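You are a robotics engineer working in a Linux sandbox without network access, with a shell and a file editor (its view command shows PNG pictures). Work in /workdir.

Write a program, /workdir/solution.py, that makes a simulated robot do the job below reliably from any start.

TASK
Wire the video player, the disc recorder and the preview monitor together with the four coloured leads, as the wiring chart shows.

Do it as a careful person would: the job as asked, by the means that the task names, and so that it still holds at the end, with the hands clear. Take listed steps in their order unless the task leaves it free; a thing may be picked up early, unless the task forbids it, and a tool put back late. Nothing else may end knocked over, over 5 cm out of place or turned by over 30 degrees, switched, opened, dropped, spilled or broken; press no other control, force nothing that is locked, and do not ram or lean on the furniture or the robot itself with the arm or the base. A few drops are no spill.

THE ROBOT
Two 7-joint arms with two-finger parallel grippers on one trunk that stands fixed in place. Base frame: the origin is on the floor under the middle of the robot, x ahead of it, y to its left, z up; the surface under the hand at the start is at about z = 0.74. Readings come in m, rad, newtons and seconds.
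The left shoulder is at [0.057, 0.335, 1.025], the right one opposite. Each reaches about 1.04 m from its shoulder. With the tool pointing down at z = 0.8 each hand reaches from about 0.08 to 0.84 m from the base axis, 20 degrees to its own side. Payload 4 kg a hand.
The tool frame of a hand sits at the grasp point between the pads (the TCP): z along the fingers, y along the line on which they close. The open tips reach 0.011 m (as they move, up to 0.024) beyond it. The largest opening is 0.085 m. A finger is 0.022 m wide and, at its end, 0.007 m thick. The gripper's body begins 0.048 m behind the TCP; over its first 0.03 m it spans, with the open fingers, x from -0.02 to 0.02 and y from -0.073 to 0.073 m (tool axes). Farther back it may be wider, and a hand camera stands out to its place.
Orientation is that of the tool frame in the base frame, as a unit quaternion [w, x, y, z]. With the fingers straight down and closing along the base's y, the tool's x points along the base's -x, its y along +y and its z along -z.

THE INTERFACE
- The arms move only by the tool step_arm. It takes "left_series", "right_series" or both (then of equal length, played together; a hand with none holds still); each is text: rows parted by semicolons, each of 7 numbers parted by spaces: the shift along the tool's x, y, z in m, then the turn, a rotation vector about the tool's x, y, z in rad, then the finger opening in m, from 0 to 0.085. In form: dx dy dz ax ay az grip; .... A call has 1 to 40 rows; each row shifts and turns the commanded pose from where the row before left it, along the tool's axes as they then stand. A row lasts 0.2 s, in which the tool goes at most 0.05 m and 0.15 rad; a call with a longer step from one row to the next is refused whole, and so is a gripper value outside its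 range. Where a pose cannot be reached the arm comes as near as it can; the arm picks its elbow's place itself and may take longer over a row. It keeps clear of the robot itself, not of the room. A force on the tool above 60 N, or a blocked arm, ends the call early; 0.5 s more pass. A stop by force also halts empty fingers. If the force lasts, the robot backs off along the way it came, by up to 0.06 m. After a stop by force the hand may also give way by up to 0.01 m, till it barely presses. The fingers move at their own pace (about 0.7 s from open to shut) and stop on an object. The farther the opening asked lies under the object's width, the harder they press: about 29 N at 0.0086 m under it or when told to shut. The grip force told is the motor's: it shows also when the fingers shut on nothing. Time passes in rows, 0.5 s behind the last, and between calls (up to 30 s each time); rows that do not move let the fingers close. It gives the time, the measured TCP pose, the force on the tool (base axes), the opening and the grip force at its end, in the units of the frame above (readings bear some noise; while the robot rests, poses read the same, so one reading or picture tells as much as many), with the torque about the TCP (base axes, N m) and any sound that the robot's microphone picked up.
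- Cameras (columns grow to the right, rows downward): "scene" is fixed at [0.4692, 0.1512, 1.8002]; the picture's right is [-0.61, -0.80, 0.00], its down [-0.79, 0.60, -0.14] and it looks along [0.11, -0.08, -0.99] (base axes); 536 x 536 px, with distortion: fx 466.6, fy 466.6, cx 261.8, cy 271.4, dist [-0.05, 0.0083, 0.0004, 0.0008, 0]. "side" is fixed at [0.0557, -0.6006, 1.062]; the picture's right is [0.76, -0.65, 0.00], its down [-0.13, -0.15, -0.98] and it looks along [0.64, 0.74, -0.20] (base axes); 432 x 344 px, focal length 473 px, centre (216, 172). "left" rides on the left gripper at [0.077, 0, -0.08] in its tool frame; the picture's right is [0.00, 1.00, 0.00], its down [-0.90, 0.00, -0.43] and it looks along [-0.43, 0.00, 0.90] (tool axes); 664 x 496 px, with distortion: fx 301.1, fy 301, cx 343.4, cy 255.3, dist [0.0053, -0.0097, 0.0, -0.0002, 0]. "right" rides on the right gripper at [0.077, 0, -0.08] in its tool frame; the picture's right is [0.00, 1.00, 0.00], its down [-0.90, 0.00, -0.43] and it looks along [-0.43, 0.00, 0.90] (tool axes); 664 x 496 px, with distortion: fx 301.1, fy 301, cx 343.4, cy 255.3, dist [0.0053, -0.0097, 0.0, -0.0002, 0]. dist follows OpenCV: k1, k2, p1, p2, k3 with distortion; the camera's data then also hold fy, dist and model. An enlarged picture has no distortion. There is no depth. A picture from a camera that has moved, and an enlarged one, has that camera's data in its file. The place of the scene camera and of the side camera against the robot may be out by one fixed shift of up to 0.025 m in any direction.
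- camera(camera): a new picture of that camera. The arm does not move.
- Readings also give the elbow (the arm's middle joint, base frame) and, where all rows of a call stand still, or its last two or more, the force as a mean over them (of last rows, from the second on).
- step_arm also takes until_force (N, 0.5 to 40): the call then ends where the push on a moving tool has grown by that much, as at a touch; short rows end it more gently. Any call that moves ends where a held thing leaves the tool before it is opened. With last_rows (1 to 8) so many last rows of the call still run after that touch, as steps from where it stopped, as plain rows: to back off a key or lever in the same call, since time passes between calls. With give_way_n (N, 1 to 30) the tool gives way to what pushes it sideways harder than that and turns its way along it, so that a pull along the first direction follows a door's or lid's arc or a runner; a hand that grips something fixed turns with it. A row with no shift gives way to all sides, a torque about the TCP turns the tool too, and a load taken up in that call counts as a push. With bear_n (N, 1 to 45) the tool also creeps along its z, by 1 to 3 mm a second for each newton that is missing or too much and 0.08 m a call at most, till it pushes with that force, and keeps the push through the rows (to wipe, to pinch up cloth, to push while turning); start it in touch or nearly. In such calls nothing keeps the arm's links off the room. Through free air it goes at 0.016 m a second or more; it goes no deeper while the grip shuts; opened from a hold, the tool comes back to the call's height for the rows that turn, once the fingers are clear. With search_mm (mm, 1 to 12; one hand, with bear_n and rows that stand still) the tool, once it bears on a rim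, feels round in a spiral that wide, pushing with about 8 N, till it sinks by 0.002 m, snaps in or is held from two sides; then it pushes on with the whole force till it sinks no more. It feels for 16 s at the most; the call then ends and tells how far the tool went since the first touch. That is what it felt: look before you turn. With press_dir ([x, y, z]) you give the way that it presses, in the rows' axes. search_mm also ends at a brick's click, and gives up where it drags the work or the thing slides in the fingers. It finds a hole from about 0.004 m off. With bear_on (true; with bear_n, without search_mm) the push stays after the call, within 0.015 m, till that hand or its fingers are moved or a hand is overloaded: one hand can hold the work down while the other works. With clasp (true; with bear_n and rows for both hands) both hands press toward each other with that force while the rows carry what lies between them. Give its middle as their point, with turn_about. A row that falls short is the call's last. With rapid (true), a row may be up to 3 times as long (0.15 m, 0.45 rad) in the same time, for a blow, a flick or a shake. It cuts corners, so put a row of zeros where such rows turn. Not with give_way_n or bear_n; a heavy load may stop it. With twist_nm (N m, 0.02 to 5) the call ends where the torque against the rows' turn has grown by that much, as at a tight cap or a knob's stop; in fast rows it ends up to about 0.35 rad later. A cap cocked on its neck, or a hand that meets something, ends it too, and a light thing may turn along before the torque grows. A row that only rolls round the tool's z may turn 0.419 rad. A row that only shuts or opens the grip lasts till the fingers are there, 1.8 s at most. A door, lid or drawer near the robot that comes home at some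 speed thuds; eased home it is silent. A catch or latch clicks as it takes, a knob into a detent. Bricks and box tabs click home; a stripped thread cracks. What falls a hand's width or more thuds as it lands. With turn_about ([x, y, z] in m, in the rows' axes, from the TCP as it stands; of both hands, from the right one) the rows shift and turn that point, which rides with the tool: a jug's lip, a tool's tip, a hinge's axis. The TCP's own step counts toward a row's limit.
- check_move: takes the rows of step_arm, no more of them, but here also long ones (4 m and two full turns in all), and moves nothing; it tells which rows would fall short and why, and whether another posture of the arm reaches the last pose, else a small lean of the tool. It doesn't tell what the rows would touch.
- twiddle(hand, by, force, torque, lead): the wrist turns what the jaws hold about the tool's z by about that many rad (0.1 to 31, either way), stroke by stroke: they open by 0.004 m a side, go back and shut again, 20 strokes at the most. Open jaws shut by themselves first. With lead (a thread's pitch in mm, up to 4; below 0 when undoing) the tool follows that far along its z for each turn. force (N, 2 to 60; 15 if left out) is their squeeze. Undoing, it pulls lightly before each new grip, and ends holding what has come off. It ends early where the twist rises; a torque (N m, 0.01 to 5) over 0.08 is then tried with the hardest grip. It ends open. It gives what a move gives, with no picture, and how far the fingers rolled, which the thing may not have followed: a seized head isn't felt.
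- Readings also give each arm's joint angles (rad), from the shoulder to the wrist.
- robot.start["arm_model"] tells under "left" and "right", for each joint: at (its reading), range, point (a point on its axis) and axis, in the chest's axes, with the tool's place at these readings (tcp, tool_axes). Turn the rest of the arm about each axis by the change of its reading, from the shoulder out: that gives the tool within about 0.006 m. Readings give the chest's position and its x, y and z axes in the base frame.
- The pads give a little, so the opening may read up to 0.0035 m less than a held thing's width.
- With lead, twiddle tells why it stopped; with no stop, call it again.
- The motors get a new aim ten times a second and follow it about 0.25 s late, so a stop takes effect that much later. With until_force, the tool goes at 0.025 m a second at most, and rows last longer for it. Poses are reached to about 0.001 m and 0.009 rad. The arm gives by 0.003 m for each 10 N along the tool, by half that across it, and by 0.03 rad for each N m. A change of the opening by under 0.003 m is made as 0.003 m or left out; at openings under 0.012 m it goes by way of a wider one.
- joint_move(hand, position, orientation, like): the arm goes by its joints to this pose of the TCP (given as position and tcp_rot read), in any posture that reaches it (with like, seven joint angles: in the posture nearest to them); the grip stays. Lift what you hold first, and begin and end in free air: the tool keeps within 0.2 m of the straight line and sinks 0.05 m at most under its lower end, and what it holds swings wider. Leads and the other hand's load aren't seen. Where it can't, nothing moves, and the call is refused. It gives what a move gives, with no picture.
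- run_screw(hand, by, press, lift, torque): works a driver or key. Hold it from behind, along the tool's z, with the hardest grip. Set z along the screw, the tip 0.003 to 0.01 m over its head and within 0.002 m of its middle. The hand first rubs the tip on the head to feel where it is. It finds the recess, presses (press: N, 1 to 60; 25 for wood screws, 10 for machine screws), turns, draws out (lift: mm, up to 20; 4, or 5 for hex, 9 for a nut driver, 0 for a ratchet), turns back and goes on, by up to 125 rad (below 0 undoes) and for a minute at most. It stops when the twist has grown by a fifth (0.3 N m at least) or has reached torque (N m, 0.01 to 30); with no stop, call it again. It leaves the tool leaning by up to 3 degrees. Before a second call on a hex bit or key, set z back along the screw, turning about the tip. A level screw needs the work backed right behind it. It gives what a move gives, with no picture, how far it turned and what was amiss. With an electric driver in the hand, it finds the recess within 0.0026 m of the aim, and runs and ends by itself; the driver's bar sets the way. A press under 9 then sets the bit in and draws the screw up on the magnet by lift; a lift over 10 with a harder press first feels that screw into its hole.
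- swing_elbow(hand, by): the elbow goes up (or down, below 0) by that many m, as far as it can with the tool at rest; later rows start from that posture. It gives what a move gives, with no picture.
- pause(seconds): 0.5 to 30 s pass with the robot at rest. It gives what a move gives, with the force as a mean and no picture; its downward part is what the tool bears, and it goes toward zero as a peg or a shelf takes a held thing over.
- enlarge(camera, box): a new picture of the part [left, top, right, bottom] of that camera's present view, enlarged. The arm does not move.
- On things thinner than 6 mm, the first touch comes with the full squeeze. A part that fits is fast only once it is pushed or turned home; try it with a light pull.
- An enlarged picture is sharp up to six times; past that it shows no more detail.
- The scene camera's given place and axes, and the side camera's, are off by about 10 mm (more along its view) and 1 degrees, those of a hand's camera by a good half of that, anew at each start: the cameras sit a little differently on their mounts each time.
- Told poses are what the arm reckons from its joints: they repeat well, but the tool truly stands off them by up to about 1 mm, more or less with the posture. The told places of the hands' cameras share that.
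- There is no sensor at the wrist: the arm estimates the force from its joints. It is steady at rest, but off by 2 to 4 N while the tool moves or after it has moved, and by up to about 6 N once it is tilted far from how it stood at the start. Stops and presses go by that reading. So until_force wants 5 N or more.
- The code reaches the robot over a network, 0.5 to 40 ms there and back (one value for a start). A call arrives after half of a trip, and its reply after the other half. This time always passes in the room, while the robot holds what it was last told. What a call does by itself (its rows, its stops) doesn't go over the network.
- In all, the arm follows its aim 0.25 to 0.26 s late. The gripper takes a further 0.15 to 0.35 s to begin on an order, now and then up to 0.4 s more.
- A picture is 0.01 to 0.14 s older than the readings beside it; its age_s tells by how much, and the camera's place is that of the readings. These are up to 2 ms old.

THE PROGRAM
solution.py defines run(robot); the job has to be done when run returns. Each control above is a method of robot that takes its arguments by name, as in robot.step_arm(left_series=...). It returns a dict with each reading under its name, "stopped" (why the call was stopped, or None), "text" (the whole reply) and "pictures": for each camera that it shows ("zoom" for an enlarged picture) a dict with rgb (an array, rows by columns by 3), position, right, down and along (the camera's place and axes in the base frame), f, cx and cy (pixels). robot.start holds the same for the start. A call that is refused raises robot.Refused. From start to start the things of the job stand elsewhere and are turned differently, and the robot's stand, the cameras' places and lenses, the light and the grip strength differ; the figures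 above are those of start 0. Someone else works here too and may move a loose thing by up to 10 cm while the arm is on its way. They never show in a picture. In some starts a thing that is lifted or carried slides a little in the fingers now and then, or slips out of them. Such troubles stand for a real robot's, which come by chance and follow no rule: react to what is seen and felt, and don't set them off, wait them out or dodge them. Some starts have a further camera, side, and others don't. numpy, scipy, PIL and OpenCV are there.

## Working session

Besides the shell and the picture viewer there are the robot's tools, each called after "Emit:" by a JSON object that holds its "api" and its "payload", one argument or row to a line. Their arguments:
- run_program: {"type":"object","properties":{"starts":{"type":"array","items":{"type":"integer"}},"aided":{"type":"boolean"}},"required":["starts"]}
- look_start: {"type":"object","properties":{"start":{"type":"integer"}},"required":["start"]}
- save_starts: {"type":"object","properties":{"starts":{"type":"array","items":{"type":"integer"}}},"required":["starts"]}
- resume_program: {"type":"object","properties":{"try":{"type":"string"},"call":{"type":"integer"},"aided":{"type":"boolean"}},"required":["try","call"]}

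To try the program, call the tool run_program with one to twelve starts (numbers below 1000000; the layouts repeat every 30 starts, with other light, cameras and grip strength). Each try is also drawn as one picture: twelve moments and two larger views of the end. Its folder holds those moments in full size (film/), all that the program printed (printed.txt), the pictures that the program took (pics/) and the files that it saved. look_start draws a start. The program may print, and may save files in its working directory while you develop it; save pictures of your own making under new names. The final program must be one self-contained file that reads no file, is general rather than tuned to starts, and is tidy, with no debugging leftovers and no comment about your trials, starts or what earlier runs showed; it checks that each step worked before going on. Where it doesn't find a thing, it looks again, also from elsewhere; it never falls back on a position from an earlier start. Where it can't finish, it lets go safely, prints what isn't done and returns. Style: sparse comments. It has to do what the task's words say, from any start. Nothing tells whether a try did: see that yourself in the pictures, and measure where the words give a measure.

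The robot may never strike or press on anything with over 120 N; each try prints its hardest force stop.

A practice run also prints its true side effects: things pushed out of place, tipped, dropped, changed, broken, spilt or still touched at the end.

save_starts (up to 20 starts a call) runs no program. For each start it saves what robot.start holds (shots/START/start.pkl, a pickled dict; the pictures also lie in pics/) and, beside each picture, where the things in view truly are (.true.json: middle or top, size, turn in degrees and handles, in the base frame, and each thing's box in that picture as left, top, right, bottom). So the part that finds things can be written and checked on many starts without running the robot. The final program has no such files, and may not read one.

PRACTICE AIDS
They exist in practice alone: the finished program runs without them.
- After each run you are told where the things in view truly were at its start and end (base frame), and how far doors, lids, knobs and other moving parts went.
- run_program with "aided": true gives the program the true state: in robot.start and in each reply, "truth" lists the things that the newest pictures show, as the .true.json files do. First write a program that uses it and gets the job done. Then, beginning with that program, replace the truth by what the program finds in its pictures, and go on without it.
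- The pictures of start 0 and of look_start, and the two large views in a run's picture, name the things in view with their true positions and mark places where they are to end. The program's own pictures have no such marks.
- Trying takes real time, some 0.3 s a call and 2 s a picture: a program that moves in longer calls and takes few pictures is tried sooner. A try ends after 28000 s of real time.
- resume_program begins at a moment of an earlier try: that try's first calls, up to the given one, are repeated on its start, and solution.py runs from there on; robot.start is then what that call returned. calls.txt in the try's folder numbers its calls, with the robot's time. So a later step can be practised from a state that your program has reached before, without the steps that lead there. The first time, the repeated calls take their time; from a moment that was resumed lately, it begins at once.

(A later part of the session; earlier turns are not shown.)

```bash
cd /workdir && dev/build.sh && wc -l solution.py src/*.py && cat dev/build.sh && cat dev/s.sh && cat dev/n.sh
```

```text
1555 solution.py
  1555 solution.py
   271 src/a_base.py
   161 src/b_units.py
   246 src/c_plugs.py
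   322 src/d_plan.py
   456 src/e_job.py
  3011 total
#!/bin/sh
cd /workdir
if [ "$1" = final ]; then cat src/[a-e]_*.py > solution.py; else cat src/[a-e]_*.py dev/shim.py $1 > solution.py; fi
python -m py_compile solution.py && wc -l solution.py
#!/bin/sh
cd /workdir
for d in runs/$1_*; do echo == $(basename $d); dev/n.sh $(basename $d) 0 9999 ${2:-150} | grep -E "PRINT|FEEL|NO SNAP|INSPECT|END|drag|relay|stopped|REFUSED|LOW" | grep -v "All four"; done
#!/bin/sh
# n.sh run from to : compact notes
awk -v a=${2:-0} -v b=${3:-99999} '{c=substr($0,2,4)+0; if(c>=a&&c<=b)print}' /workdir/runs/$1/notes.txt | sed -e 's/ err \[.*//' -e 's/the force on the tool changed by as much.*/force/' -e 's/np.float64//' -e 's/array//' -e 's/  */ /g' | cut -c1-${4:-190}
```

```bash
cd /workdir && cat src/a_base.py src/b_units.py
```

```text
"""Wire the video player, the disc recorder and the preview monitor with four phono leads."""
from collections import Counter
from dataclasses import dataclass, replace
from functools import cache, cached_property, partial
from itertools import islice, product

import cv2
import numpy as np
from scipy.ndimage import gaussian_filter, map_coordinates
from scipy.optimize import least_squares
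from scipy.spatial.transform import Rotation

# The wiring chart: lead -> its two sockets as (unit, group, ring colour).
WIRING = {
    "yellow": (("player", "out", "yellow"), ("recorder", "in", "yellow")),
    "white": (("player", "out", "white"), ("recorder", "in", "white")),
    "red": (("player", "out", "red"), ("recorder", "in", "red")),
    "blue": (("recorder", "out", "yellow"), ("monitor", "in", "yellow")),
}

# Width, depth, height of each unit, and its sockets' places to the left of its middle.
SIZES = {"player": (0.36, 0.23, 0.092), "recorder": (0.31, 0.22, 0.078), "monitor": (0.19, 0.24, 0.18)}
SOCKETS = {
    "player": {("in", "yellow"): 0.100, ("in", "white"): 0.064, ("in", "red"): 0.028,
               ("out", "yellow"): -0.040, ("out", "white"): -0.076, ("out", "red"): -0.112},
    "recorder": {("in", "yellow"): 0.125, ("in", "white"): 0.089, ("in", "red"): 0.053,
                 ("out", "yellow"): -0.019, ("out", "white"): -0.055, ("out", "red"): -0.091},
    "monitor": {("in", "yellow"): 0.050, ("out", "yellow"): -0.030},
}
TABLE_Z = 0.74
SOCKET_Z = TABLE_Z + 0.040
RING_RADIUS = 0.00868

UP = np.array([0.0, 0.0, 1.0])
POSTURE = [-0.5, 0.7, -1.0, 1.6, 0.6, 1.3, 2.4]


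class Setback(Exception):
    """A step did not work out."""


def turn(vector):
    return Rotation.from_rotvec(vector).as_matrix()


def heading(yaw):
    return np.array([np.cos(yaw), np.sin(yaw), 0.0])


def leftward(yaw):
    return heading(yaw + np.pi / 2)


def wrap(angle):
    return (angle + np.pi) % (2 * np.pi) - np.pi


def unit_vector(v):
    return v / np.linalg.norm(v, axis=-1, keepdims=True)


def tool_axes(yaw, tilt):
    """Fingers down and tipped forward by tilt, the camera trailing behind them."""
    ahead = heading(yaw)
    return np.column_stack([-np.cos(tilt) * ahead - np.sin(tilt) * UP, leftward(yaw),
                            np.sin(tilt) * ahead - np.cos(tilt) * UP])


def told_camera(picture):
    axes = np.column_stack([picture["right"], picture["down"], picture["along"]])
    return np.asarray(picture["position"], float), Rotation.from_matrix(axes).as_matrix()


@dataclass
class Pose:
    """A pose of the tool; roll leans it to the right about its heading."""
    position: np.ndarray
    yaw: float
    tilt: float
    roll: float = 0.0

    @cached_property
    def axes(self):
        axes = tool_axes(self.yaw, self.tilt)
        return turn(self.roll * heading(self.yaw)) @ axes if self.roll else axes

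    def shifted(self, by):
        return replace(self, position=self.position + by)

    def withdrawn(self, back, up):
        """Back along the heading, and up the way that the hand leans."""
        return self.shifted(up * turn(self.roll * heading(self.yaw)) @ UP - back * heading(self.yaw))

    @staticmethod
    def placing(tool_point, target, *angles):
        pose = Pose(target, *angles)
        return pose.shifted(-pose.axes @ tool_point)


class View:
    """An undistorted picture of a hand camera, with the camera's mounting error taken out."""

    def __init__(self, picture, arm):
        self.rgb = picture["rgb"]
        self.f, self.centre = picture["f"], np.array([picture["cx"], picture["cy"]])
        self.told = told_camera(picture)
        self.tool_axes = self.told[1] @ arm.camera_axes.T
        self.tool_position = self.told[0] - self.tool_axes @ arm.camera_position
        self.remount(arm.mount_error)

    def remount(self, error):
        self.origin = self.told[0] + self.told[1] @ error[3:]
        self.axes = self.told[1] @ turn(error[:3])

    def project(self, points):
        q = (points - self.origin) @ self.axes
        return self.centre + self.f * q[..., :2] / np.maximum(q[..., 2:], 1e-3)

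    def on_plane(self, pixels, point, normal):
        xy = (pixels - self.centre) / self.f
        rays = np.concatenate([xy, np.ones_like(xy[..., :1])], -1) @ self.axes.T
        return self.origin + rays * ((point - self.origin) @ normal / (rays @ normal))[..., None]

    def pixel_size(self, point):
        return (point - self.origin) @ self.axes[:, 2] / self.f


class Arm:
    def __init__(self, robot, side):
        self.robot, self.side = robot, side
        self.sign = 1 if side == "left" else -1
        self.state = dict(robot.start)
        self.grip = 0.085
        self.aim = self.measured()
        picture = robot.start["pictures"][side]
        position, axes = told_camera(picture)
        self.camera_position = self.aim[1].T @ (position - self.aim[0])
        self.camera_axes = self.aim[1].T @ axes
        self.f, self.centre = picture["f"], np.array([picture["cx"], picture["cy"]])
        self.size = np.array(picture["rgb"].shape[1::-1])
        self.mount_error = np.zeros(6)
        self.parked = False
        self.heard = ""
        self.shoulder = robot.start["chest position"] + np.array(robot.start["arm_model"][side]["point"][1])

    def reading(self, name):
        return np.array(self.state[f"{self.side}_{name}"], float)

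    def measured(self):
        w, x, y, z = self.reading("tcp_rot")
        return self.reading("position"), Rotation.from_quat([x, y, z, w]).as_matrix()

    @property
    def pose(self):
        position, axes = self.aim
        yaw = self.unwound(np.arctan2(-axes[0, 1], axes[1, 1]))
        return Pose(position.copy(), yaw, np.arcsin(axes[:, 2] @ heading(yaw)), np.arcsin(axes[2, 1]))

    @property
    def twisted(self):
        """Whether the shoulder or the wrist has flipped over, which shortens the arm's range."""
        return self.reading("joint angles")[[1, 5]].min() < 0.05

    def unwound(self, yaw):
        """The same heading, within the turn that this wrist can make."""
        return self.sign * (wrap(self.sign * yaw - np.pi / 2) + np.pi / 2)

    def strain(self, pose):
        """Zero for a comfortable pose, and above one where it is hardly in reach."""
        reach = pose.position - 0.31 * pose.axes[:, 2] - self.shoulder
        stretch = np.linalg.norm(reach)
        twist = self.sign * (self.unwound(pose.yaw) - np.arctan2(reach[1], reach[0]))
        return max(0, (stretch - 0.63) / 0.09, (0.38 - stretch) / 0.06, (-0.4 - twist) / 0.7, (twist - 2.2) / 0.8) ** 2

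    def path(self, poses, stride, swing=0.12, start=None):
        last = start or self.pose
        for pose in poses:
            shift, angles = pose.position - last.position, np.array([self.unwound(last.yaw), last.tilt, last.roll])
            change = [self.unwound(pose.yaw), pose.tilt, pose.roll] - angles
            count = max(1, int(np.ceil(max(np.linalg.norm(shift) / stride, np.linalg.norm(change) / swing) - 1e-6)))
            for part in np.arange(1, count + 1) / count:
                yield Pose(last.position + part * shift, *angles + part * change)
            last = pose

    def series(self, poses, stride, swing=0.12):
        (position, axes), rows = self.aim, []
        for pose in self.path(poses, stride, swing):
            shift, turned = axes.T @ (pose.position - position), Rotation.from_matrix(axes.T @ pose.axes).as_rotvec()
            position, axes = pose.position, pose.axes
            rows.append((" ".join(f"{v:.6f}" for v in (*shift, *turned, self.grip)), position, axes))
        return rows

    def reaches(self, poses):
        rows = self.series(poses, stride=0.5, swing=0.8)
        try:
            reply = self.robot.check_move(**{f"{self.side}_series": "; ".join(row[0] for row in rows)})
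        except self.robot.Refused:
            return False
        return "fall short" not in reply["text"]

    def step(self, series, **options):
        reply = self.robot.step_arm(**{f"{self.side}_series": series}, **options)
        self.state.update(reply)
        self.heard += "".join(line for line in reply["text"].splitlines() if line.startswith("heard"))
        return reply

    def move(self, *poses, stride=0.04, slack=0.008, **options):
        """Goes through the poses; gives the reason if the move was stopped or ended more than slack short."""
        rows = self.series(poses, stride)
        self.parked = False
        for first in range(0, len(rows), 40):
            part = rows[first:first + 40]
            reply = self.step("; ".join(row[0] for row in part), **options)
            position, axes = self.measured()
            self.aim = part[-1][1:]
            miss = np.linalg.norm(position - self.aim[0]) + 0.1 * Rotation.from_matrix(axes.T @ self.aim[1]).magnitude()
            if reply["stopped"] or "out of reach" in reply["text"] or miss > slack:
                self.aim = position, axes
                return reply["stopped"] or "fell short"
        return None

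    def go(self, *poses, **options):
        stopped = self.move(*poses, **options)
        if stopped:
            raise Setback(f"the {self.side} hand was stopped: {stopped}")

    def feel(self, direction):
        """Presses that way and feels round for a hole."""
        still = "; ".join([f"0 0 0 0 0 0 {self.grip}"] * 3)
        self.step(still, bear_n=9, search_mm=5, press_dir=(self.aim[1].T @ direction).tolist())
        self.aim = self.measured()

    def set_grip(self, width):
        self.grip = width
        self.step(f"0 0 0 0 0 0 {width:.4f}")
        return float(self.reading("grip_width"))

    def take_posture(self, pose):
        """Goes to the pose by the joints, with the elbow up and out."""
        x, y, z, w = Rotation.from_matrix(pose.axes).as_quat()
        try:
            self.state.update(self.robot.joint_move(hand=self.side, position=pose.position.tolist(),
                                                    orientation=[w, x, y, z], like=POSTURE))
        except self.robot.Refused:
            return False
        arrived = np.linalg.norm(self.measured()[0] - pose.position) < 0.004
        self.aim = (pose.position.copy(), pose.axes) if arrived else self.measured()
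        return arrived

    def facing(self, target, yaw, tilt, distance, rise=0.0):
        """The pose from which the camera sees the target, rise rad off its axis away from the fingers."""
        sight = self.camera_axes @ [0, -np.sin(rise), np.cos(rise)]
        return Pose.placing(self.camera_position + distance * sight, target, yaw, tilt)

    def picture(self, box):
        reply = self.robot.enlarge(camera=self.side, box=[int(v) for v in box])
        return View(reply["pictures"]["zoom"], self)

    def look_at(self, points, margin):
        """An enlarged picture that holds the points, with so many metres round them."""
        position, axes = self.measured()
        told = axes @ self.camera_axes
        origin = position + axes @ self.camera_position + told @ self.mount_error[3:]
        q = (np.atleast_2d(points) - origin) @ told @ turn(self.mount_error[:3])
        depth = np.maximum(q[:, 2:], 0.02)
        low = (self.centre + self.f * (q[:, :2] - margin) / depth).min(0)
        high = (self.centre + self.f * (q[:, :2] + margin) / depth).max(0)
        low, high = np.clip(low, 0, self.size), np.clip(high, 0, self.size)
        half = self.size / 2 * max(((high - low) / self.size).max(), 1 / 6)
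        middle = np.clip((low + high) / 2, half, self.size - half)
        return self.picture(np.round([*middle - half, *middle + half]))


@dataclass
class Ring:
    kind: tuple
    pixel: np.ndarray
    edge: np.ndarray
    view: View


@dataclass
class Unit:
    """A unit, by the middle of its socket panel at socket height and the way the plugs go in."""
    name: str
    origin: np.ndarray
    yaw: float

    def socket(self, kind):
        return self.origin + SOCKETS[self.name][kind] * leftward(self.yaw)

    def sockets(self):
        return np.array([self.socket(kind) for kind in SOCKETS[self.name]])

    def corners(self, margin=0.0):
        width, depth, height = SIZES[self.name]
        return np.array([self.origin + a * heading(self.yaw) + b * leftward(self.yaw) + (c + TABLE_Z - SOCKET_Z) * UP
                         for a in (-margin, depth + margin) for b in (-width / 2 - margin, width / 2 + margin)
                         for c in (0, height + margin)])

    def distance(self, points):
        width, depth, height = SIZES[self.name]
        local = (points - self.origin) @ turn(UP * self.yaw) - [depth / 2, 0, height / 2 + TABLE_Z - SOCKET_Z]
        return np.linalg.norm(np.maximum(np.abs(local) - np.array([depth, width, height]) / 2, 0), axis=-1)


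def sample(image, pixels):
    return map_coordinates(image, [pixels[..., 1], pixels[..., 0]], order=1, mode="nearest")


def find_rings(view):
    """The sockets' coloured rings: bright ellipses with a dark hole, outlined in black."""
    rgb = cv2.GaussianBlur(view.rgb.astype(np.float32), (0, 0), 0.6)
    value = rgb.max(2)
    layers = [value > level for level in (70, 90, 110, 130, 150, 170, 190)]
    layers += [rgb[..., 0] - rgb[..., 2] > level for level in (50, 80)]
    rings = []
    for layer in layers:
        contours, tree = cv2.findContours(layer.astype(np.uint8), cv2.RETR_CCOMP, cv2.CHAIN_APPROX_NONE)
        for index, contour in enumerate(contours):
            if len(contour) < 36 or tree[0][index][3] >= 0:
                continue
            pixel, spans, angle = cv2.fitEllipse(contour)
            pixel, spans = np.array(pixel), np.array(spans) + 1
            if not 0.3 * spans[1] < spans[0] or spans[1] > 200:
                continue
            if any(np.linalg.norm(pixel - ring.pixel) < spans[0] / 2 for ring in rings):
                continue
            frame = turn(UP * np.radians(angle))[:2, :2] * spans / 2
            radii = np.linalg.norm((contour[:, 0] - pixel) @ np.linalg.inv(frame).T, axis=1)
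            if radii.std() > 0.015 + 0.7 / spans[0]:
                continue
            around = np.linspace(0, 2 * np.pi, 40, endpoint=False)
            spokes = np.column_stack([np.cos(around), np.sin(around)]) @ frame.T
            r, g, b = (np.median(sample(rgb[..., c], pixel + 0.62 * spokes)) for c in range(3))
            inner = np.sort(sample(value, pixel + 0.5 * spokes))[4]
            if sample(value, pixel + 0.06 * spokes).mean() > 0.6 * r or inner < 0.75 * max(r, g) or r < 0.85 * g:
                continue
            colour = "white" if b > 0.72 * r else "yellow" if g > 0.55 * r else "red"
            ground = np.median(sample(value, pixel + 1.3 * spokes))
            steps = np.linspace(0.75, 1.15, 81)
            slope = np.gradient(sample(value, pixel + spokes[:, None] * steps[:, None]), axis=1)
            slope = cv2.GaussianBlur(slope, (0, 1), 250 / spans[1])
            edge = pixel + spokes * steps[slope.argmin(1), None]
            rings.append(Ring(("out" if ground > 0.65 * r else "in", colour), pixel, edge, view))
    return rings


def ring_place(ring):
    """Where a ring is, if at a socket's height it has a socket's size."""
    place = ring.view.on_plane(ring.pixel, UP * SOCKET_Z, UP)
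    span = np.linalg.norm(ring.edge[:20] - ring.edge[20:], axis=1).max()
    radius = span / 2 * ring.view.pixel_size(place)
    return place if 0.8 < radius / RING_RADIUS < 1.35 else None


def arrange_units(sightings):
    """Matches sighted sockets, each (kind, place, viewpoint), with the units' patterns."""
    matches = []
    for name, pattern in SOCKETS.items():
        for kind_a, a, viewpoint in sightings:
            for kind_b, b, _ in sightings:
                span = pattern.get(kind_a, -1) - pattern.get(kind_b, 1)
                if span < 0.07 or abs(np.linalg.norm(a - b) / span - 1) > 0.08:
                    continue
                yaw = np.arctan2(b[0] - a[0], a[1] - b[1])
                unit = Unit(name, (a + b - (pattern[kind_a] + pattern[kind_b]) * leftward(yaw)) / 2, yaw)
                found = {kind for kind, place, _ in sightings
                         if kind in pattern and np.linalg.norm(place - unit.socket(kind)) < 0.012}
                if len(found) >= min(4, len(pattern)) and (a - viewpoint) @ heading(yaw) > 0:
                    matches.append((len(found) + span, unit))
    panels = []
    for _, unit in sorted(matches, key=lambda match: -match[0]):
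        if all(np.linalg.norm(unit.origin - other.origin) > 0.18 for other in panels):
            panels.append(unit)
    monitors = [unit for unit in panels if unit.name == "monitor"]
    decks = [unit for unit in panels if unit.name != "monitor"]
    if len(monitors) != 1 or len(decks) != 2:
        return None
    # The two decks have much the same panel; the recorder is the one next to the monitor.
    decks.sort(key=lambda unit: np.linalg.norm(unit.origin - monitors[0].origin))
    units = {"monitor": monitors[0]}
    for name, deck in zip(("recorder", "player"), decks):
        shift = np.mean(list(SOCKETS[deck.name].values())) - np.mean(list(SOCKETS[name].values()))
        units[name] = Unit(name, deck.origin + shift * leftward(deck.yaw), deck.yaw)
    return units


def rings_of(unit, view, tolerance=0.03):
    """The rings in the view that lie where the unit's sockets are expected."""
    rings = []
    for ring in find_rings(view):
        place = ring_place(ring)
        if place is not None and ring.kind in SOCKETS[unit.name]:
            if np.linalg.norm(place - unit.socket(ring.kind)) < tolerance:
                rings.append(ring)
    return rings


def aligned(unit, rings):
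    """The unit set roughly on its rings, if it stands far off them."""
    places = np.array([ring_place(ring) for ring in rings])
    offsets = np.array([SOCKETS[unit.name][ring.kind] for ring in rings])
    if np.linalg.norm(places - [unit.socket(ring.kind) for ring in rings], axis=1).max() < 0.008:
        return unit
    left = np.polyfit(offsets, places, 1)[0] if np.ptp(offsets) > 0.03 else leftward(unit.yaw)
    yaw = np.arctan2(-left[0], left[1])
    return Unit(unit.name, places.mean(0) - offsets.mean() * leftward(yaw), yaw)


def fit_unit(unit, rings, mount_error=None):
    """Fits the unit's pose to the rings' edges; given a camera's mount, that too, with a little play in each view."""
    views = [] if mount_error is None else list(dict.fromkeys(ring.view for ring in rings))

    def unpack(x):
        return Unit(unit.name, np.array([*unit.origin[:2] + x[:2], SOCKET_Z + x[2]]), unit.yaw + x[3])

    def misses(x):
        trial = unpack(x)
        for view, play in zip(views, x[11:].reshape(-1, 6)):
            view.remount(x[5:11] + play)
        normal = heading(trial.yaw)
        edges = [ring.view.on_plane(ring.edge, trial.origin, normal) - trial.socket(ring.kind) for ring in rings]
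        return np.linalg.norm(np.concatenate(edges), axis=1) - RING_RADIUS - x[4]

    spread, start = np.array([0.05, 0.05, 0.0007, 0.008, 0.00001]), np.zeros(5)
    if views:
        mount, play = np.repeat([0.008, 0.005], 3), np.repeat([0.002, 0.0005], 3)
        spread = np.r_[0.05, 0.05, 0.0001, 0.1, 0.00003, mount, np.tile(play, len(views))]
        start = np.r_[start, mount_error, np.zeros(6 * len(views))]
    fit = least_squares(lambda x: np.r_[np.arcsinh(misses(x) / 0.0005), x / spread], start, x_scale=spread, max_nfev=60)
    return unpack(fit.x), fit.x[5:11], np.median(np.abs(misses(fit.x)))
```

```bash
cd /workdir && cat src/c_plugs.py
```

```text
# A plug's convex parts, each as circles (place along the axis, radius).
BOOT = ((-0.027, 0.00292), (-0.0147, 0.0044))
BODY = ((-0.0147, 0.00584), (-0.014, 0.00618), (0.011, 0.00618), (0.013, 0.00516))
PIN = ((0.013, 0.0016), (0.027, 0.0016))
CORD = ((-0.040, 0.0022), (-0.027, 0.0022))
PLUG_RADIUS = 0.0061
TIP = 0.027
SEAT = 0.013
LEVEL = (TABLE_Z + PLUG_RADIUS) * UP


@dataclass
class Plug:
    """A plug by its middle and its axes, of which the first runs towards the pin."""
    colour: str
    centre: np.ndarray
    axes: np.ndarray

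    @property
    def yaw(self):
        return np.arctan2(self.axes[1, 0], self.axes[0, 0])

    def point(self, along):
        return self.centre + along * self.axes[:, 0]

    def moved(self, x):
        return Plug(self.colour, self.centre + self.axes @ x[:3], self.axes @ turn([0, x[3], x[4]]))

    def carried(self, position, axes):
        return Plug(self.colour, position + axes @ self.centre, axes @ self.axes)

    def relative_to(self, position, axes):
        return Plug(self.colour, axes.T @ (self.centre - position), axes.T @ self.axes)


def tint(rgb, colour):
    """A grey picture in which things of that colour are bright."""
    r, g, b = np.moveaxis(rgb.astype(np.float32), 2, 0)
    return {"yellow": np.minimum(r, g) - b, "red": r - g, "blue": b - r, "white": np.minimum(r, b)}[colour]


def outline(view, plug):
    """Points on the plug's outline in the view, in the plug's axes, and the outward normals in the picture."""
    around = np.linspace(0, 2 * np.pi, 48, endpoint=False)
    parts = []
    for part in (BOOT, BODY, PIN, CORD):
        local = np.concatenate([np.column_stack([0 * around + s, r * np.cos(around), r * np.sin(around)])
                                for s, r in part])
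        pixels = view.project(plug.centre + local @ plug.axes.T).astype(np.float32)
        hull = cv2.convexHull(pixels, returnPoints=False)[:, 0]
        parts.append((local[hull], pixels[hull]))
    spacing = 0.0005 / view.pixel_size(plug.centre)
    points, normals = [], []
    for local, pixels in parts[:2]:
        edges = np.roll(pixels, -1, 0) - pixels
        run = np.r_[0, np.cumsum(np.linalg.norm(edges, axis=1))]
        for place in np.arange(0, run[-1], spacing):
            i = np.searchsorted(run, place, side="right") - 1
            part = (place - run[i]) / (run[i + 1] - run[i])
            pixel = tuple(map(float, pixels[i] + part * edges[i]))
            if all(other is pixels or cv2.pointPolygonTest(other, pixel, True) < -spacing for _, other in parts):
                points.append(local[i] + part * (local[(i + 1) % len(local)] - local[i]))
                normals.append([edges[i, 1], -edges[i, 0]])
    return np.array(points), unit_vector(np.array(normals))


def plug_edges(view, plug, window, skip):
    """For points of the outline: their places on the plug, normals, the strongest edge near each, and its strength."""
    size = view.pixel_size(plug.centre)
    local, normals = outline(view, plug)
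    keep = (local[:, 0] < skip[0]) | (local[:, 0] > skip[1])
    local, normals = local[keep], normals[keep]
    steps = np.arange(-window, window, 0.00004) / size
    lines = view.project(plug.centre + local @ plug.axes.T)[:, None] + normals[:, None] * steps[:, None]
    rgb = np.dstack([sample(view.rgb[..., c].astype(np.float32), lines) for c in range(3)])
    rgb = gaussian_filter(rgb, (0.5, max(4, 0.8 * size / 0.00004), 0), order=(0, 1, 0), mode="nearest") * -10
    fall = np.maximum(tint(rgb, plug.colour), 0) + 0.4 * np.linalg.norm(rgb, axis=2)
    best = (fall * (1 - 0.4 * (steps * size / window) ** 2)).argmax(1)
    rows = np.arange(len(lines))
    return local, normals, lines[rows, best], np.clip(fall[rows, best] / max(8, 0.4 * np.median(fall.max(1))), 0, 1)


def fit_plug(view, plug, spread, skip=(1, 1), start=(0, 0, 0, 0, 0)):
    """Fits the outline, but for the stretch to skip, to the picture's edges.

    The spread tells how far shift (3), pitch and yaw may be off. Gives the plug and the share of its outline
    that was found, at the sides or at the ends if that is less.
    """
    size = view.pixel_size(plug.centre)
    spread = np.r_[spread, 0.00015]
    x = np.r_[start, 0.0]
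    for window in (0.003, 0.0015, 0.0008, 0.0008):
        trial = plug.moved(x)
        local, normals, edges, strength = plug_edges(view, trial, window, skip)
        ends = np.abs(normals @ unit_vector(view.project(trial.point(0.01)) - view.project(trial.centre))) > 0.5

        def misses(x):
            trial = plug.moved(x)
            return ((view.project(trial.centre + local @ trial.axes.T) - edges) * normals).sum(1) * size + x[5]

        slopes = np.column_stack([misses(x + step) - misses(x) for step in np.diag(spread) / 100]) * 100
        for _ in range(5):
            miss = misses(x)
            weights = strength * np.where(ends, 1, 0.3) / (1 + (4 * miss / window) ** 2) / 0.0004 ** 2
            weighted = slopes.T * weights
            x -= spread * np.linalg.solve(weighted @ slopes + np.eye(6), weighted @ miss + x / spread)
    found = (np.abs(misses(x)) < 0.00035) & (strength > 0.6)
    return plug.moved(x), min(found[side].sum() / max(side.sum(), 1) for side in (ends, ~ends))


def seat_gap(view, plug):
    """How far a plug stands out of its socket, by where along its axis the socket's ring is seen."""
    value = cv2.GaussianBlur(view.rgb.max(2).astype(np.float32), (0, 0), 0.8)
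    around = np.radians(np.arange(-15, 196, 5))
    spokes = np.column_stack([np.cos(around), np.sin(around)]) @ plug.axes[:, 1:].T
    gaps = np.arange(-0.003, 0.014, 0.0001)
    centres = plug.point(SEAT + gaps[:, None, None])
    inner, outer = (sample(value, view.project(centres + (RING_RADIUS + r) * spokes)) for r in (-0.0004, 0.0004))
    return gaps[((inner - outer) / (inner + outer + 20)).mean(1).argmax()]


def lead_masks(rgb):
    """Where each lead shows, in a picture that is scaled so that the table is at 1."""
    r, g, b = np.moveaxis(rgb, 2, 0)
    value, grey = rgb.max(2), rgb.min(2)
    vivid, yellow = grey < 0.75 * value, (tint(rgb, "yellow") > 0.16) & (g - b > 0.45 * (r - b))
    ground = cv2.dilate(cv2.medianBlur(np.clip(grey * 120, 0, 255).astype(np.uint8), 61), np.ones((31, 31))) / 120
    kinds = {"blue": vivid & (b == value), "red": vivid & ~yellow & (r == value) & (g < 0.7 * r),
             "yellow": yellow, "white": ~vivid & ~yellow & (grey > 1.08 * ground)}
    masks = {}
    for colour, kind in kinds.items():
        strength = (tint(rgb, colour) - (0.9 * ground if colour == "white" else 0)).astype(np.float32)
        strong = (kind & (strength > 0.5 * cv2.dilate(strength, np.ones((7, 7))))).astype(np.uint8)
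        mask = cv2.morphologyEx(strong, cv2.MORPH_CLOSE, np.ones((5, 5))) & kind & (value > 0.6)
        _, labels, stats, _ = cv2.connectedComponentsWithStats(mask)
        masks[colour] = (mask & (stats[labels, cv2.CC_STAT_AREA] > 50)).astype(np.float32)
    return masks


class Plan:
    """A view redrawn from above at a millimetre a pixel, with the leads told apart by colour."""

    def __init__(self, view, hidden):
        self.view = view
        height, width = view.rgb.shape[:2]
        frame = view.on_plane(np.array([[0, 0], [width, 0], [0, height], [width, height]]), LEVEL, UP)
        self.corner = np.maximum(frame.min(0), view.origin - 0.5)
        columns, rows = (1000 * (np.minimum(frame.max(0), view.origin + 0.5) - self.corner))[:2].astype(int)
        pixels = view.project(self.place(np.dstack(np.meshgrid(range(columns), range(rows))))).astype(np.float32)
        zones = np.full((height, width), 2, np.uint8)
        for solid in hidden:
            cv2.fillConvexPoly(zones, cv2.convexHull(view.project(solid).clip(-9999, 9999).astype(np.int32)), 1)
        zones = cv2.remap(zones, pixels, None, cv2.INTER_NEAREST)
        blur = max(0.5, 0.0004 / view.pixel_size(frame.mean(0)))
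        rgb = cv2.remap(cv2.GaussianBlur(view.rgb, (0, 0), blur), pixels, None, cv2.INTER_LINEAR).astype(np.float32)
        rgb /= np.maximum(np.median(rgb[zones == 2], axis=0), 1) if (zones == 2).any() else 255
        rgb[zones < 2] = 1
        # Wide tawny patches are the floor beyond the table's edge.
        tawny = tint(rgb, "yellow") > 0.08
        wide = cv2.morphologyEx((tawny | (zones == 0)).astype(np.uint8), cv2.MORPH_OPEN, np.ones((31, 31)))
        zones[cv2.dilate(cv2.erode(wide & tawny, np.ones((5, 5))), np.ones((25, 25))) > 0] = 0
        self.framed, self.seen = zones > 0, zones == 2
        rgb[~self.seen] = 1
        self.masks = lead_masks(rgb)
        self.points = {colour: self.place(np.argwhere(mask)[::4, ::-1]) for colour, mask in self.masks.items()}

    @cached_property
    def plugs(self):
        return {colour: self.find_plugs(colour) for colour in self.masks}

    def place(self, pixels):
        return self.corner + 0.001 * pixels @ np.eye(2, 3)

    def covers(self, colour, points):
        return sample(self.masks[colour], 1000 * (points - self.corner))

    def cord(self, plug, count=12):
        """Places along the plug's cord, a centimetre apart, each as a plug that points the same way round."""
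        place, yaw, places = plug.point(BOOT[0][0]), plug.yaw, []
        bends = np.radians(sorted(range(-36, 37, 4), key=abs))
        for _ in range(count):
            ways = np.array([heading(yaw + bend) for bend in bends])
            cover = self.covers(plug.colour, place - np.arange(0.004, 0.025, 0.002)[:, None, None] * ways).mean(0)
            if cover.max() < 0.3:
                break
            yaw += np.average(bends, weights=cover > 0.9 * cover.max())
            place = place - 0.01 * heading(yaw)
            places.append(Plug(plug.colour, place, turn(UP * yaw)))
        return places

    def cord_ends(self, colour):
        """Where long stretches of that cord end within the picture, as (length, a plug that would lie there)."""
        ends, yaws = [], np.radians(np.arange(0, 180, 6))
        ways = np.array([heading(yaw) for yaw in yaws])
        for seed in self.points[colour][::max(40, len(self.points[colour]) // 12)]:
            cover = self.covers(colour, seed + np.arange(-0.014, 0.015, 0.002)[:, None, None] * ways).mean(0)
            for yaw in yaws[cover.argmax()] + np.array([0, np.pi]):
                places = self.cord(Plug(colour, seed + TIP * heading(yaw), turn(UP * yaw)), 45)
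                if 8 < len(places) < 45:
                    end = places[-1].moved(np.array([0, 0, 0, 0, np.pi]))
                    beyond = 1000 * (end.point(np.array([[0.015], [0.03]])) - self.corner)
                    if sample(np.pad(self.framed, 1), beyond + 1).all():
                        ends.append((0.01 * len(places), end))
        return distinct(ends)

    def pinning(self, plug, colour):
        """From 0 to 1, how close behind the plug a cord of that colour lies over its own."""
        boot = [plug.moved(np.array([along, 0, 0, 0, 0])) for along in (-0.017, -0.027)]
        for index, place in enumerate(boot + self.cord(plug, 9)):
            line = place.point(np.arange(0, 0.01, 0.001)[:, None])
            own = self.covers(plug.colour, line + np.array([-0.0015, 0, 0.0015])[:, None, None] * place.axes[:, 1])
            if ((own.max(0) < 0.5) & (self.covers(colour, line) > 0.5)).sum() > 1:
                return np.interp(index, (5, 11), (1, 0))
        return 0.0

    def find_plugs(self, colour):
        """The plugs of that colour, as (match, plug), the best first."""
        along, across = (v.ravel() for v in np.mgrid[-33:24:2, -10:11:2])
        body = (np.abs(along + 1) < 13) & (np.abs(across) < 5)
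        tail = (along < -15) & (across == 0)
        ahead = (along > 16) & (np.abs(across) > 1) & (np.abs(across) < 7)
        beside = (along < 12) & (np.abs(across) > np.where(along < -19, 5, 9))
        regions = np.array([region / region.sum() for region in (body, tail, ahead, beside)]).T
        yaws = np.radians(np.arange(0, 360, 5))
        pattern = np.array([np.column_stack([along, across]) @ turn(UP * yaw)[:2, :2].T for yaw in yaws])
        mask = self.masks[colour]
        unknown = np.maximum.reduce([~self.seen, *self.masks.values()])
        field = np.where(mask, 1, 0.4 * unknown).astype(np.float32)
        depth = cv2.distanceTransform(mask.astype(np.uint8), cv2.DIST_L2, 5)
        spots = np.argwhere((depth > 3.9) & (depth < 11) & (depth > cv2.dilate(depth, np.ones((5, 5))) - 0.7))[:, ::-1]
        spots = spots[::1 + len(spots) // 1000]
        filled = np.array([sample(field, spot + pattern) @ regions for spot in spots]).reshape(-1, len(yaws), 4)
        matches = filled[..., 0] * np.sqrt(filled[..., 1]) * (1 - filled[..., 2]) * (1 - filled[..., 3])
        return distinct([(row.max(), Plug(colour, self.place(spot), turn(UP * yaws[row.argmax()])))
                         for spot, row in zip(spots, matches) if row.max() > 0.64])


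def distinct(entries):
    """Of entries that begin with a match and a plug, the best for each place."""
    found = []
    for entry in sorted(entries, key=lambda entry: -entry[0]):
        if all(np.linalg.norm(entry[1].centre - other[1].centre) > 0.022 for other in found):
            found.append(entry)
    return found
```

```bash
cd /workdir && cat src/d_plan.py
```

```text
# The nearly shut hand as balls (x, y, z, radius) in the tool frame.
HAND = np.array([(0, 0, -0.10, 0.04), (0, 0, -0.15, 0.047), (0, 0, -0.20, 0.047), (0, 0, -0.26, 0.05),
                 (0.085, 0, -0.095, 0.024)]
                + [(x, side * y, z, radius) for side in (1, -1) for x, y, z, radius in (
                    (0, 0.010, 0.012, 0.011), (0, 0.018, -0.015, 0.015), (0, 0.034, -0.05, 0.02),
                    (-0.046, 0.01, -0.097, 0.015), (0.06, 0.03, -0.155, 0.025))])
PAD_CORNER = np.array([0.011, 0.0, 0.0237])
OPENING = 0.022
HOVER = 0.07
CORD_LENGTH = 0.37
CORD_SPAN = 0.33
# How far the table reaches in front of the units, at the least.
TABLE_ROOM = 0.31


@dataclass(eq=False)
class Sighting:
    """A loose plug, or if not distinct the place where its cord is lost from sight."""
    plug: Plug
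    plan: Plan
    distinct: bool

    @cached_property
    def crowding(self):
        return {colour: clutter(self.plug, self.plan, colour) for colour in WIRING}

    @cached_property
    def pinning(self):
        return {colour: self.plan.pinning(self.plug, colour) for colour in WIRING if colour != self.plug.colour}


@dataclass
class Move:
    """Takes a plug, or its cord, and brings it into a socket or to a better place on the table."""
    cost: float
    arm: Arm
    plug: Plug
    grasp: Pose
    release: Pose
    socket: tuple = None
    by_cord: bool = False

    @property
    def kind(self):
        return self.arm.side, self.socket, self.by_cord


def grasp_of(plug, tilt, backwards=False, rise=0.0015):
    """The pose that holds the plug's rear half, so that the fingers stay short of the panel."""
    yaw = plug.yaw + np.pi * backwards
    corner = plug.centre - (0.010 if backwards else 0.012) * heading(yaw)
    corner[2] += rise - PLUG_RADIUS
    return Pose.placing(PAD_CORNER, corner, yaw, tilt)


def carrying(grasp, plug, goal, roll=0.0):
    """The pose in which the plug, taken with that grasp, lies at the goal."""
    held = grasp.axes.T @ (plug.centre - grasp.position)
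    return Pose.placing(held, goal.centre, grasp.yaw + goal.yaw - plug.yaw, grasp.tilt, roll)


def clutter(plug, plan, colour, own_width=0.0095):
    """How much cord of that colour lies where the fingers come down; from 1 on they would meet it."""
    along, across = ((plan.points[colour] - plug.centre) @ plug.axes[:, :2]).T
    near = (np.abs(across) > own_width) | (colour != plug.colour)
    under = near & (np.abs(along + 0.009) < 0.009) & (np.abs(across) < 0.019)
    beside = near & (np.abs(along + 0.004) < 0.018) & (np.abs(across) < 0.022)
    across_it = near & (np.abs(along + 0.004) < 0.018) & (np.abs(across) < 0.004)
    return min(under.sum() / 4 + beside.sum() / 60 + across_it.sum() / 5, 2.0)


def course(a, b):
    """About where a lead's cord comes to lie between its two plugs."""
    t = np.linspace(0, 1, 60)[:, None]
    for handle in np.arange(0.04, 0.3, 0.01):
        curve = ((1 - t) ** 3 * a.point(-TIP) + 3 * t * (1 - t) ** 2 * a.point(-TIP - handle)
                 + t ** 3 * b.point(-TIP) + 3 * t ** 2 * (1 - t) * b.point(-TIP - handle))
        if np.linalg.norm(np.diff(curve, axis=0), axis=1).sum() > CORD_LENGTH:
            break
    return curve


def covering(points, plug):
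    """From 0 to 1, how far a cord through these points would be in the way of taking the plug."""
    axis = plug.point(np.array([[0.01], [-0.01], [-0.03], [-0.05], [-0.075], [-0.1]]))
    gaps = np.linalg.norm((axis[:, None] - points)[..., :2], axis=2).min(1, initial=1.0)
    return (np.interp(gaps, (0.015, 0.045), (1, 0)) * [0.8, 1, 1, 0.9, 0.7, 0.4]).max()


class Bench:
    """What is known of the units and the plugs, and the choice of the next move."""

    def __init__(self, arms):
        self.arms = arms
        self.units = {}
        self.seated = {}
        self.tried = []
        self.phantoms = []

    def open_sockets(self, colour):
        return [socket for socket in WIRING[colour] if socket not in self.seated]

    def seat(self, socket, colour):
        unit = self.units[socket[0]]
        return Plug(colour, unit.socket(socket[1:]) - SEAT * heading(unit.yaw), turn(UP * unit.yaw))

    def hidden(self):
        """The solids that hide the table or could be taken for loose plugs."""
        solids = [unit.corners(0.008) for unit in self.units.values()]
        box = np.array([(a, b, c) for a in (-0.03, 0.013) for b in (-0.011, 0.011) for c in (-0.01, 0.01)])
        for socket, colour in self.seated.items():
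            plug = self.seat(socket, colour)
            solids.append(plug.centre + box @ plug.axes.T)
        return solids

    def room(self, point):
        return min(unit.distance(point) for unit in self.units.values())

    def sightings(self, colour, plans, by_cord):
        """The likeliest loose plugs of that colour, as (score, sighting); by_cord adds the ends of cords."""
        count = len(self.open_sockets(colour))
        found = [(match - 0.2 * np.linalg.norm((plug.centre - plan.view.origin)[:2]), plug, plan, True)
                 for plan in plans for match, plug in plan.plugs[colour]
                 if all(other.colour != colour or np.linalg.norm(other.centre - plug.centre) > 0.012
                        for other in self.phantoms)]
        for plan in plans if by_cord else ():
            tails = [self.seat(socket, colour).point(-TIP) for socket in WIRING[colour]]
            tails = [plan.view.on_plane(plan.view.project(tail), LEVEL, UP) for tail in tails]
            found += [(length, end, plan, False) for length, end in plan.cord_ends(colour)
                      if all(np.linalg.norm(end.centre - tail) > 0.03 for tail in tails)]
        found = distinct([(score - (self.room(plug.centre) > TABLE_ROOM), plug, *rest) for score, plug, *rest in found])
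        return [(score, Sighting(*rest)) for score, *rest in found[:count]]

    def clearance(self, pose):
        centres = pose.position + HAND[:, :3] @ pose.axes.T
        gaps = [unit.distance(centres) for unit in self.units.values()]
        for socket, colour in self.seated.items():
            axis = self.seat(socket, colour).point(np.array([[0.005], [-0.01], [-0.025]]))
            gaps.append(np.linalg.norm(centres[:, None] - axis, axis=2).min(1) - PLUG_RADIUS)
        return (np.array(gaps) - HAND[:, 3]).min() if gaps else 1.0

    def route(self, arm, goal, start=None):
        """Waypoints to the goal, as low as keeps the hand off the leads and the units."""
        start = start or arm.pose
        margin = min(0.02, self.clearance(start), self.clearance(goal)) - 0.002
        for height in TABLE_Z + np.array([0.09, 0.13, 0.18, 0.24]):
            poses = [end.shifted(UP * max(0, height - end.position[2])) for end in (start, goal)] + [goal]
            if all(self.clearance(pose) > margin for pose in arm.path(poses, 0.03, 0.25, start)):
                break
        return poses

    def lean(self, socket):
        """How far to roll the hand about the plug's axis, so that it gets past a unit close beside the socket."""
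        unit, gaps = self.units[socket[0]], {}
        for roll in (0, 0.2, -0.2, 0.35, -0.35, 0.5, -0.5):
            pose = Pose.placing(PAD_CORNER, unit.socket(socket[1:]), unit.yaw, 0.49, roll)
            way = [pose.withdrawn(back, up) for back, up in ((0.025, 0), (0.045, 0), (0.065, 0), (0.065, 0.03))]
            centres = np.array([step.position + HAND[:, :3] @ step.axes.T for step in way])
            gaps[roll] = min((other.distance(centres) - HAND[:, 3]).min()
                             for other in self.units.values() if other is not unit)
            if gaps[roll] > 0.01:
                break
        return max(gaps, key=gaps.get)

    def look_pose(self, seat_pose, socket, side=1):
        """Above and a little beside the socket, from where the camera sees it past the plug in the hand."""
        unit = self.units[socket[0]]
        side *= np.sign(np.mean(list(SOCKETS[unit.name].values())) - SOCKETS[unit.name][socket[1:]])
        return seat_pose.shifted(0.065 * UP - 0.04 * heading(unit.yaw) + side * 0.022 * leftward(unit.yaw))

    def effort(self, arm, *poses):
        """What it costs the arm to take these poses; infinite if the hand would touch something."""
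        strain = max(arm.strain(pose) for pose in poses)
        if strain > 1.6:
            return np.inf
        gap = min(self.clearance(pose) for pose in poses)
        return np.inf if gap < 0.003 else 0.5 * strain + (strain > 1) + 100 * max(0, 0.006 - gap)

    def insertions(self, plug, socket):
        seat, roll = self.seat(socket, plug.colour), self.lean(socket)
        for tilt in np.radians([22, 28]):
            grasp = grasp_of(plug, tilt)
            release = carrying(grasp, plug, seat, roll)
            for arm in self.arms:
                cost = self.effort(arm, grasp, grasp.shifted(HOVER * UP), release) + 0.1 * tilt
                if cost < np.inf:
                    yield Move(cost + np.linalg.norm(seat.centre - plug.centre), arm, plug, grasp, release, socket)

    def anchor_distance(self, colour, point):
        """How far the point is from the lead's seated end, if it has one."""
        return max((np.linalg.norm(self.seat(socket, colour).point(-TIP) - point)
                    for socket in WIRING[colour] if socket in self.seated), default=0.0)

    def prospect(self, plug, socket, plans):
        """How bad a place on the table is for a plug that is to go into the socket."""
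        room = self.room(plug.centre)
        if not 0.07 < room < 0.28 or self.anchor_distance(plug.colour, plug.point(-TIP)) > CORD_SPAN:
            return np.inf
        others = [points for plan in plans for colour, points in plan.points.items() if colour != plug.colour]
        distance = np.linalg.norm(self.seat(socket, plug.colour).centre - plug.centre)
        onward = min((move.cost for move in self.insertions(plug, socket)), default=2 + 5 * distance)
        return 3 * covering(np.concatenate(others)[::3], plug) + 100 * max(0, room - 0.245) + onward

    def relays(self, plug, socket, plans):
        """Ways to lay the plug down where it can be taken better."""
        seat, goals = self.seat(socket, plug.colour), []
        for back, aside, bend in product((0.10, 0.14, 0.18), np.arange(-0.28, 0.29, 0.04), (0, 0.8, -0.8, 1.6, -1.6)):
            goal = seat.moved(np.array([-back, aside, TABLE_Z + PLUG_RADIUS - SOCKET_Z, 0, bend]))
            swing = abs(wrap(goal.yaw - plug.yaw))
            goals.append((self.prospect(goal, socket, plans) + 0.2 * abs(bend) + 0.3 * swing, goal))
        for arm, backwards, tilt in product(self.arms, (False, True), np.radians([5, 22])):
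            grasp = grasp_of(plug, tilt, backwards)
            effort = self.effort(arm, grasp, grasp.shifted(HOVER * UP)) + 0.2 * backwards
            moves = []
            for cost, goal in goals:
                if cost + effort < np.inf:
                    release = carrying(grasp, plug, goal).shifted(0.003 * UP)
                    moves.append(Move(cost + effort + self.effort(arm, release), arm, plug, grasp, release))
            yield from sorted(moves, key=lambda move: move.cost)[:2]

    def snags(self, colour, start, end, plans):
        """A price for sweeping the fingers through other cords, high for those that are fast at both ends."""
        way, price = unit_vector(end - start), 0.0
        for other in WIRING.keys() - {colour}:
            offsets = np.concatenate([plan.points[other] for plan in plans]) - start
            along, across = offsets @ way, offsets @ np.cross(UP, way)
            if ((along > 0.005) & (along < np.linalg.norm(end - start) + 0.012) & (np.abs(across) < 0.017)).sum() > 8:
                price += 1 if self.open_sockets(other) else 6
        return price

    def drags(self, sighting, socket, plans):
        """Ways to draw the plug into the open by its cord."""
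        plug, plan, moves = sighting.plug, sighting.plan, []
        overhang = 0.08 * (self.room(plug.centre) > TABLE_ROOM)
        loose = len(self.open_sockets(plug.colour)) == 2
        for place in plan.cord(plug, 18)[1::2]:
            trail = np.linalg.norm(place.centre - plug.centre) + overhang
            cost = 3 * sum(clutter(place, plan, colour, 0.006) for colour in WIRING) + 5 * trail
            grasps = [(self.effort(arm, grasp, grasp.shifted(HOVER * UP)), arm, grasp) for arm in self.arms
                      for grasp in (grasp_of(place, 0.05, backwards, 0.0) for backwards in (False, True))]
            effort, arm, grasp = min(grasps, key=lambda option: option[0])
            if effort == np.inf or self.room(place.centre) > TABLE_ROOM:
                continue
            for length, bend in product((0.05, 0.09, 0.13, 0.18, 0.25), (0, 0.6, -0.6, 1.2, -1.2)):
                end = place.centre - length * heading(place.yaw + bend)
                way = unit_vector(plug.centre - end)
                axes = turn(UP * np.arctan2(way[1], way[0]))
                release = carrying(grasp, place, Plug(plug.colour, end + 0.005 * UP, axes))
                if self.anchor_distance(plug.colour, end) < CORD_SPAN - trail and self.room(end) < 0.33:
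                    outcome = self.prospect(Plug(plug.colour, end + trail * way, axes), socket, plans)
                    risk = self.snags(plug.colour, place.centre, end, plans) + 3 * max(0, length - 0.13)
                    risk += loose * np.interp(self.room(end), (0.22, 0.32), (0, 3))
                    total = cost + effort + outcome + risk + self.effort(arm, release)
                    moves.append(Move(total, arm, place, grasp, release, by_cord=True))
        return sorted(moves, key=lambda move: move.cost)[:6]

    def tangle(self, sighting, socket, sightings):
        """A price for what happens to the lead's other plug: crossed by the cord, looped in or drawn off the table."""
        plug = sighting.plug
        seats = {end: self.seat(end, plug.colour).centre for end in WIRING[plug.colour]}
        outward = unit_vector(2 * seats[socket] - sum(seats.values()))
        for other in sightings:
            if other.plug.colour == plug.colour and other is not sighting:
                side = np.sign((plug.centre - other.plug.centre) @ outward)
                span = (seats[socket] - other.plug.centre) @ outward
                fall = np.interp(self.room(other.plug.centre), (0.19, 0.24), (0, 4)) * (abs(span) > 0.18)
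                return fall + (side < 0) + np.interp(side * span, (0.03, 0.09), (1.2, 0.0))
        return 0.0

    def outlooks(self, sockets):
        """For each sighting, what the other plugs will cost after it, as cords come to lie on them."""
        @cache
        def hindrance(colour, moved, sighting):
            loose = [other.plug for other in sockets if other.plug.colour == colour and other not in moved]
            filled = [end for end in WIRING[colour] if end in self.seated] + [sockets[other] for other in moved]
            ends = loose + [self.seat(end, colour) for end in filled]
            if moved and len(ends) == 2:
                share = covering(course(*ends), sighting.plug)
            else:
                share = min(1, sighting.crowding[colour] + sighting.pinning[colour])
            return share * (2 if loose else 3)

        @cache
        def remainder(moved):
            leads = {colour: frozenset(other for other in moved if other.plug.colour == colour) for colour in WIRING}
            loose = [sighting for sighting in sockets if sighting not in moved]
            costs = [self.tangle(sighting, sockets[sighting], loose) + remainder(moved | {sighting})
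                     + sum(hindrance(colour, leads[colour], sighting) for colour in sighting.pinning)
                     for sighting in loose]
            return min(costs, default=0) + 0.15 * len({sighting.plug.colour for sighting in loose})

        return {sighting: remainder(frozenset([sighting])) for sighting in sockets}

    def repeats(self, move):
        return sum(1 if kind == move.kind else 0.5 for colour, centre, kind in self.tried
                   if colour == move.plug.colour and np.linalg.norm(centre - move.plug.centre) < 0.02)

    def moves(self, sightings, plans):
        """The moves on offer, the best first."""
        tangles = {sighting: {socket: self.tangle(sighting, socket, sightings)
                              for socket in self.open_sockets(sighting.plug.colour)} for sighting in sightings}
        sockets = {sighting: min(prices, key=prices.get) for sighting, prices in tangles.items()}
        offers = []
        for sighting, outlook in self.outlooks(sockets).items():
            plug, best, crowd = sighting.plug, sockets[sighting], sum(sighting.crowding.values())
            offers.append((outlook + 2.5 + tangles[sighting][best], partial(self.drags, sighting, best, plans)))
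            if sighting.distinct:
                price = outlook + crowd + 5 * (crowd >= 1) + sum(
                    share * (2 if self.open_sockets(colour) else 6) for colour, share in sighting.pinning.items())
                offers.append((price + 0.7 + tangles[sighting][best], partial(self.relays, plug, best, plans)))
                offers += [(price + tangle, partial(self.insertions, plug, socket))
                           for socket, tangle in tangles[sighting].items()]
        ready = []
        for price, offer in [*sorted(offers, key=lambda pair: pair[0]), (1000, list)]:
            while ready and ready[0].cost <= price:
                yield ready.pop(0)
            for move in offer():
                move.cost += price + 2 * self.repeats(move)
                ready.append(move)
            ready.sort(key=lambda move: move.cost)
```

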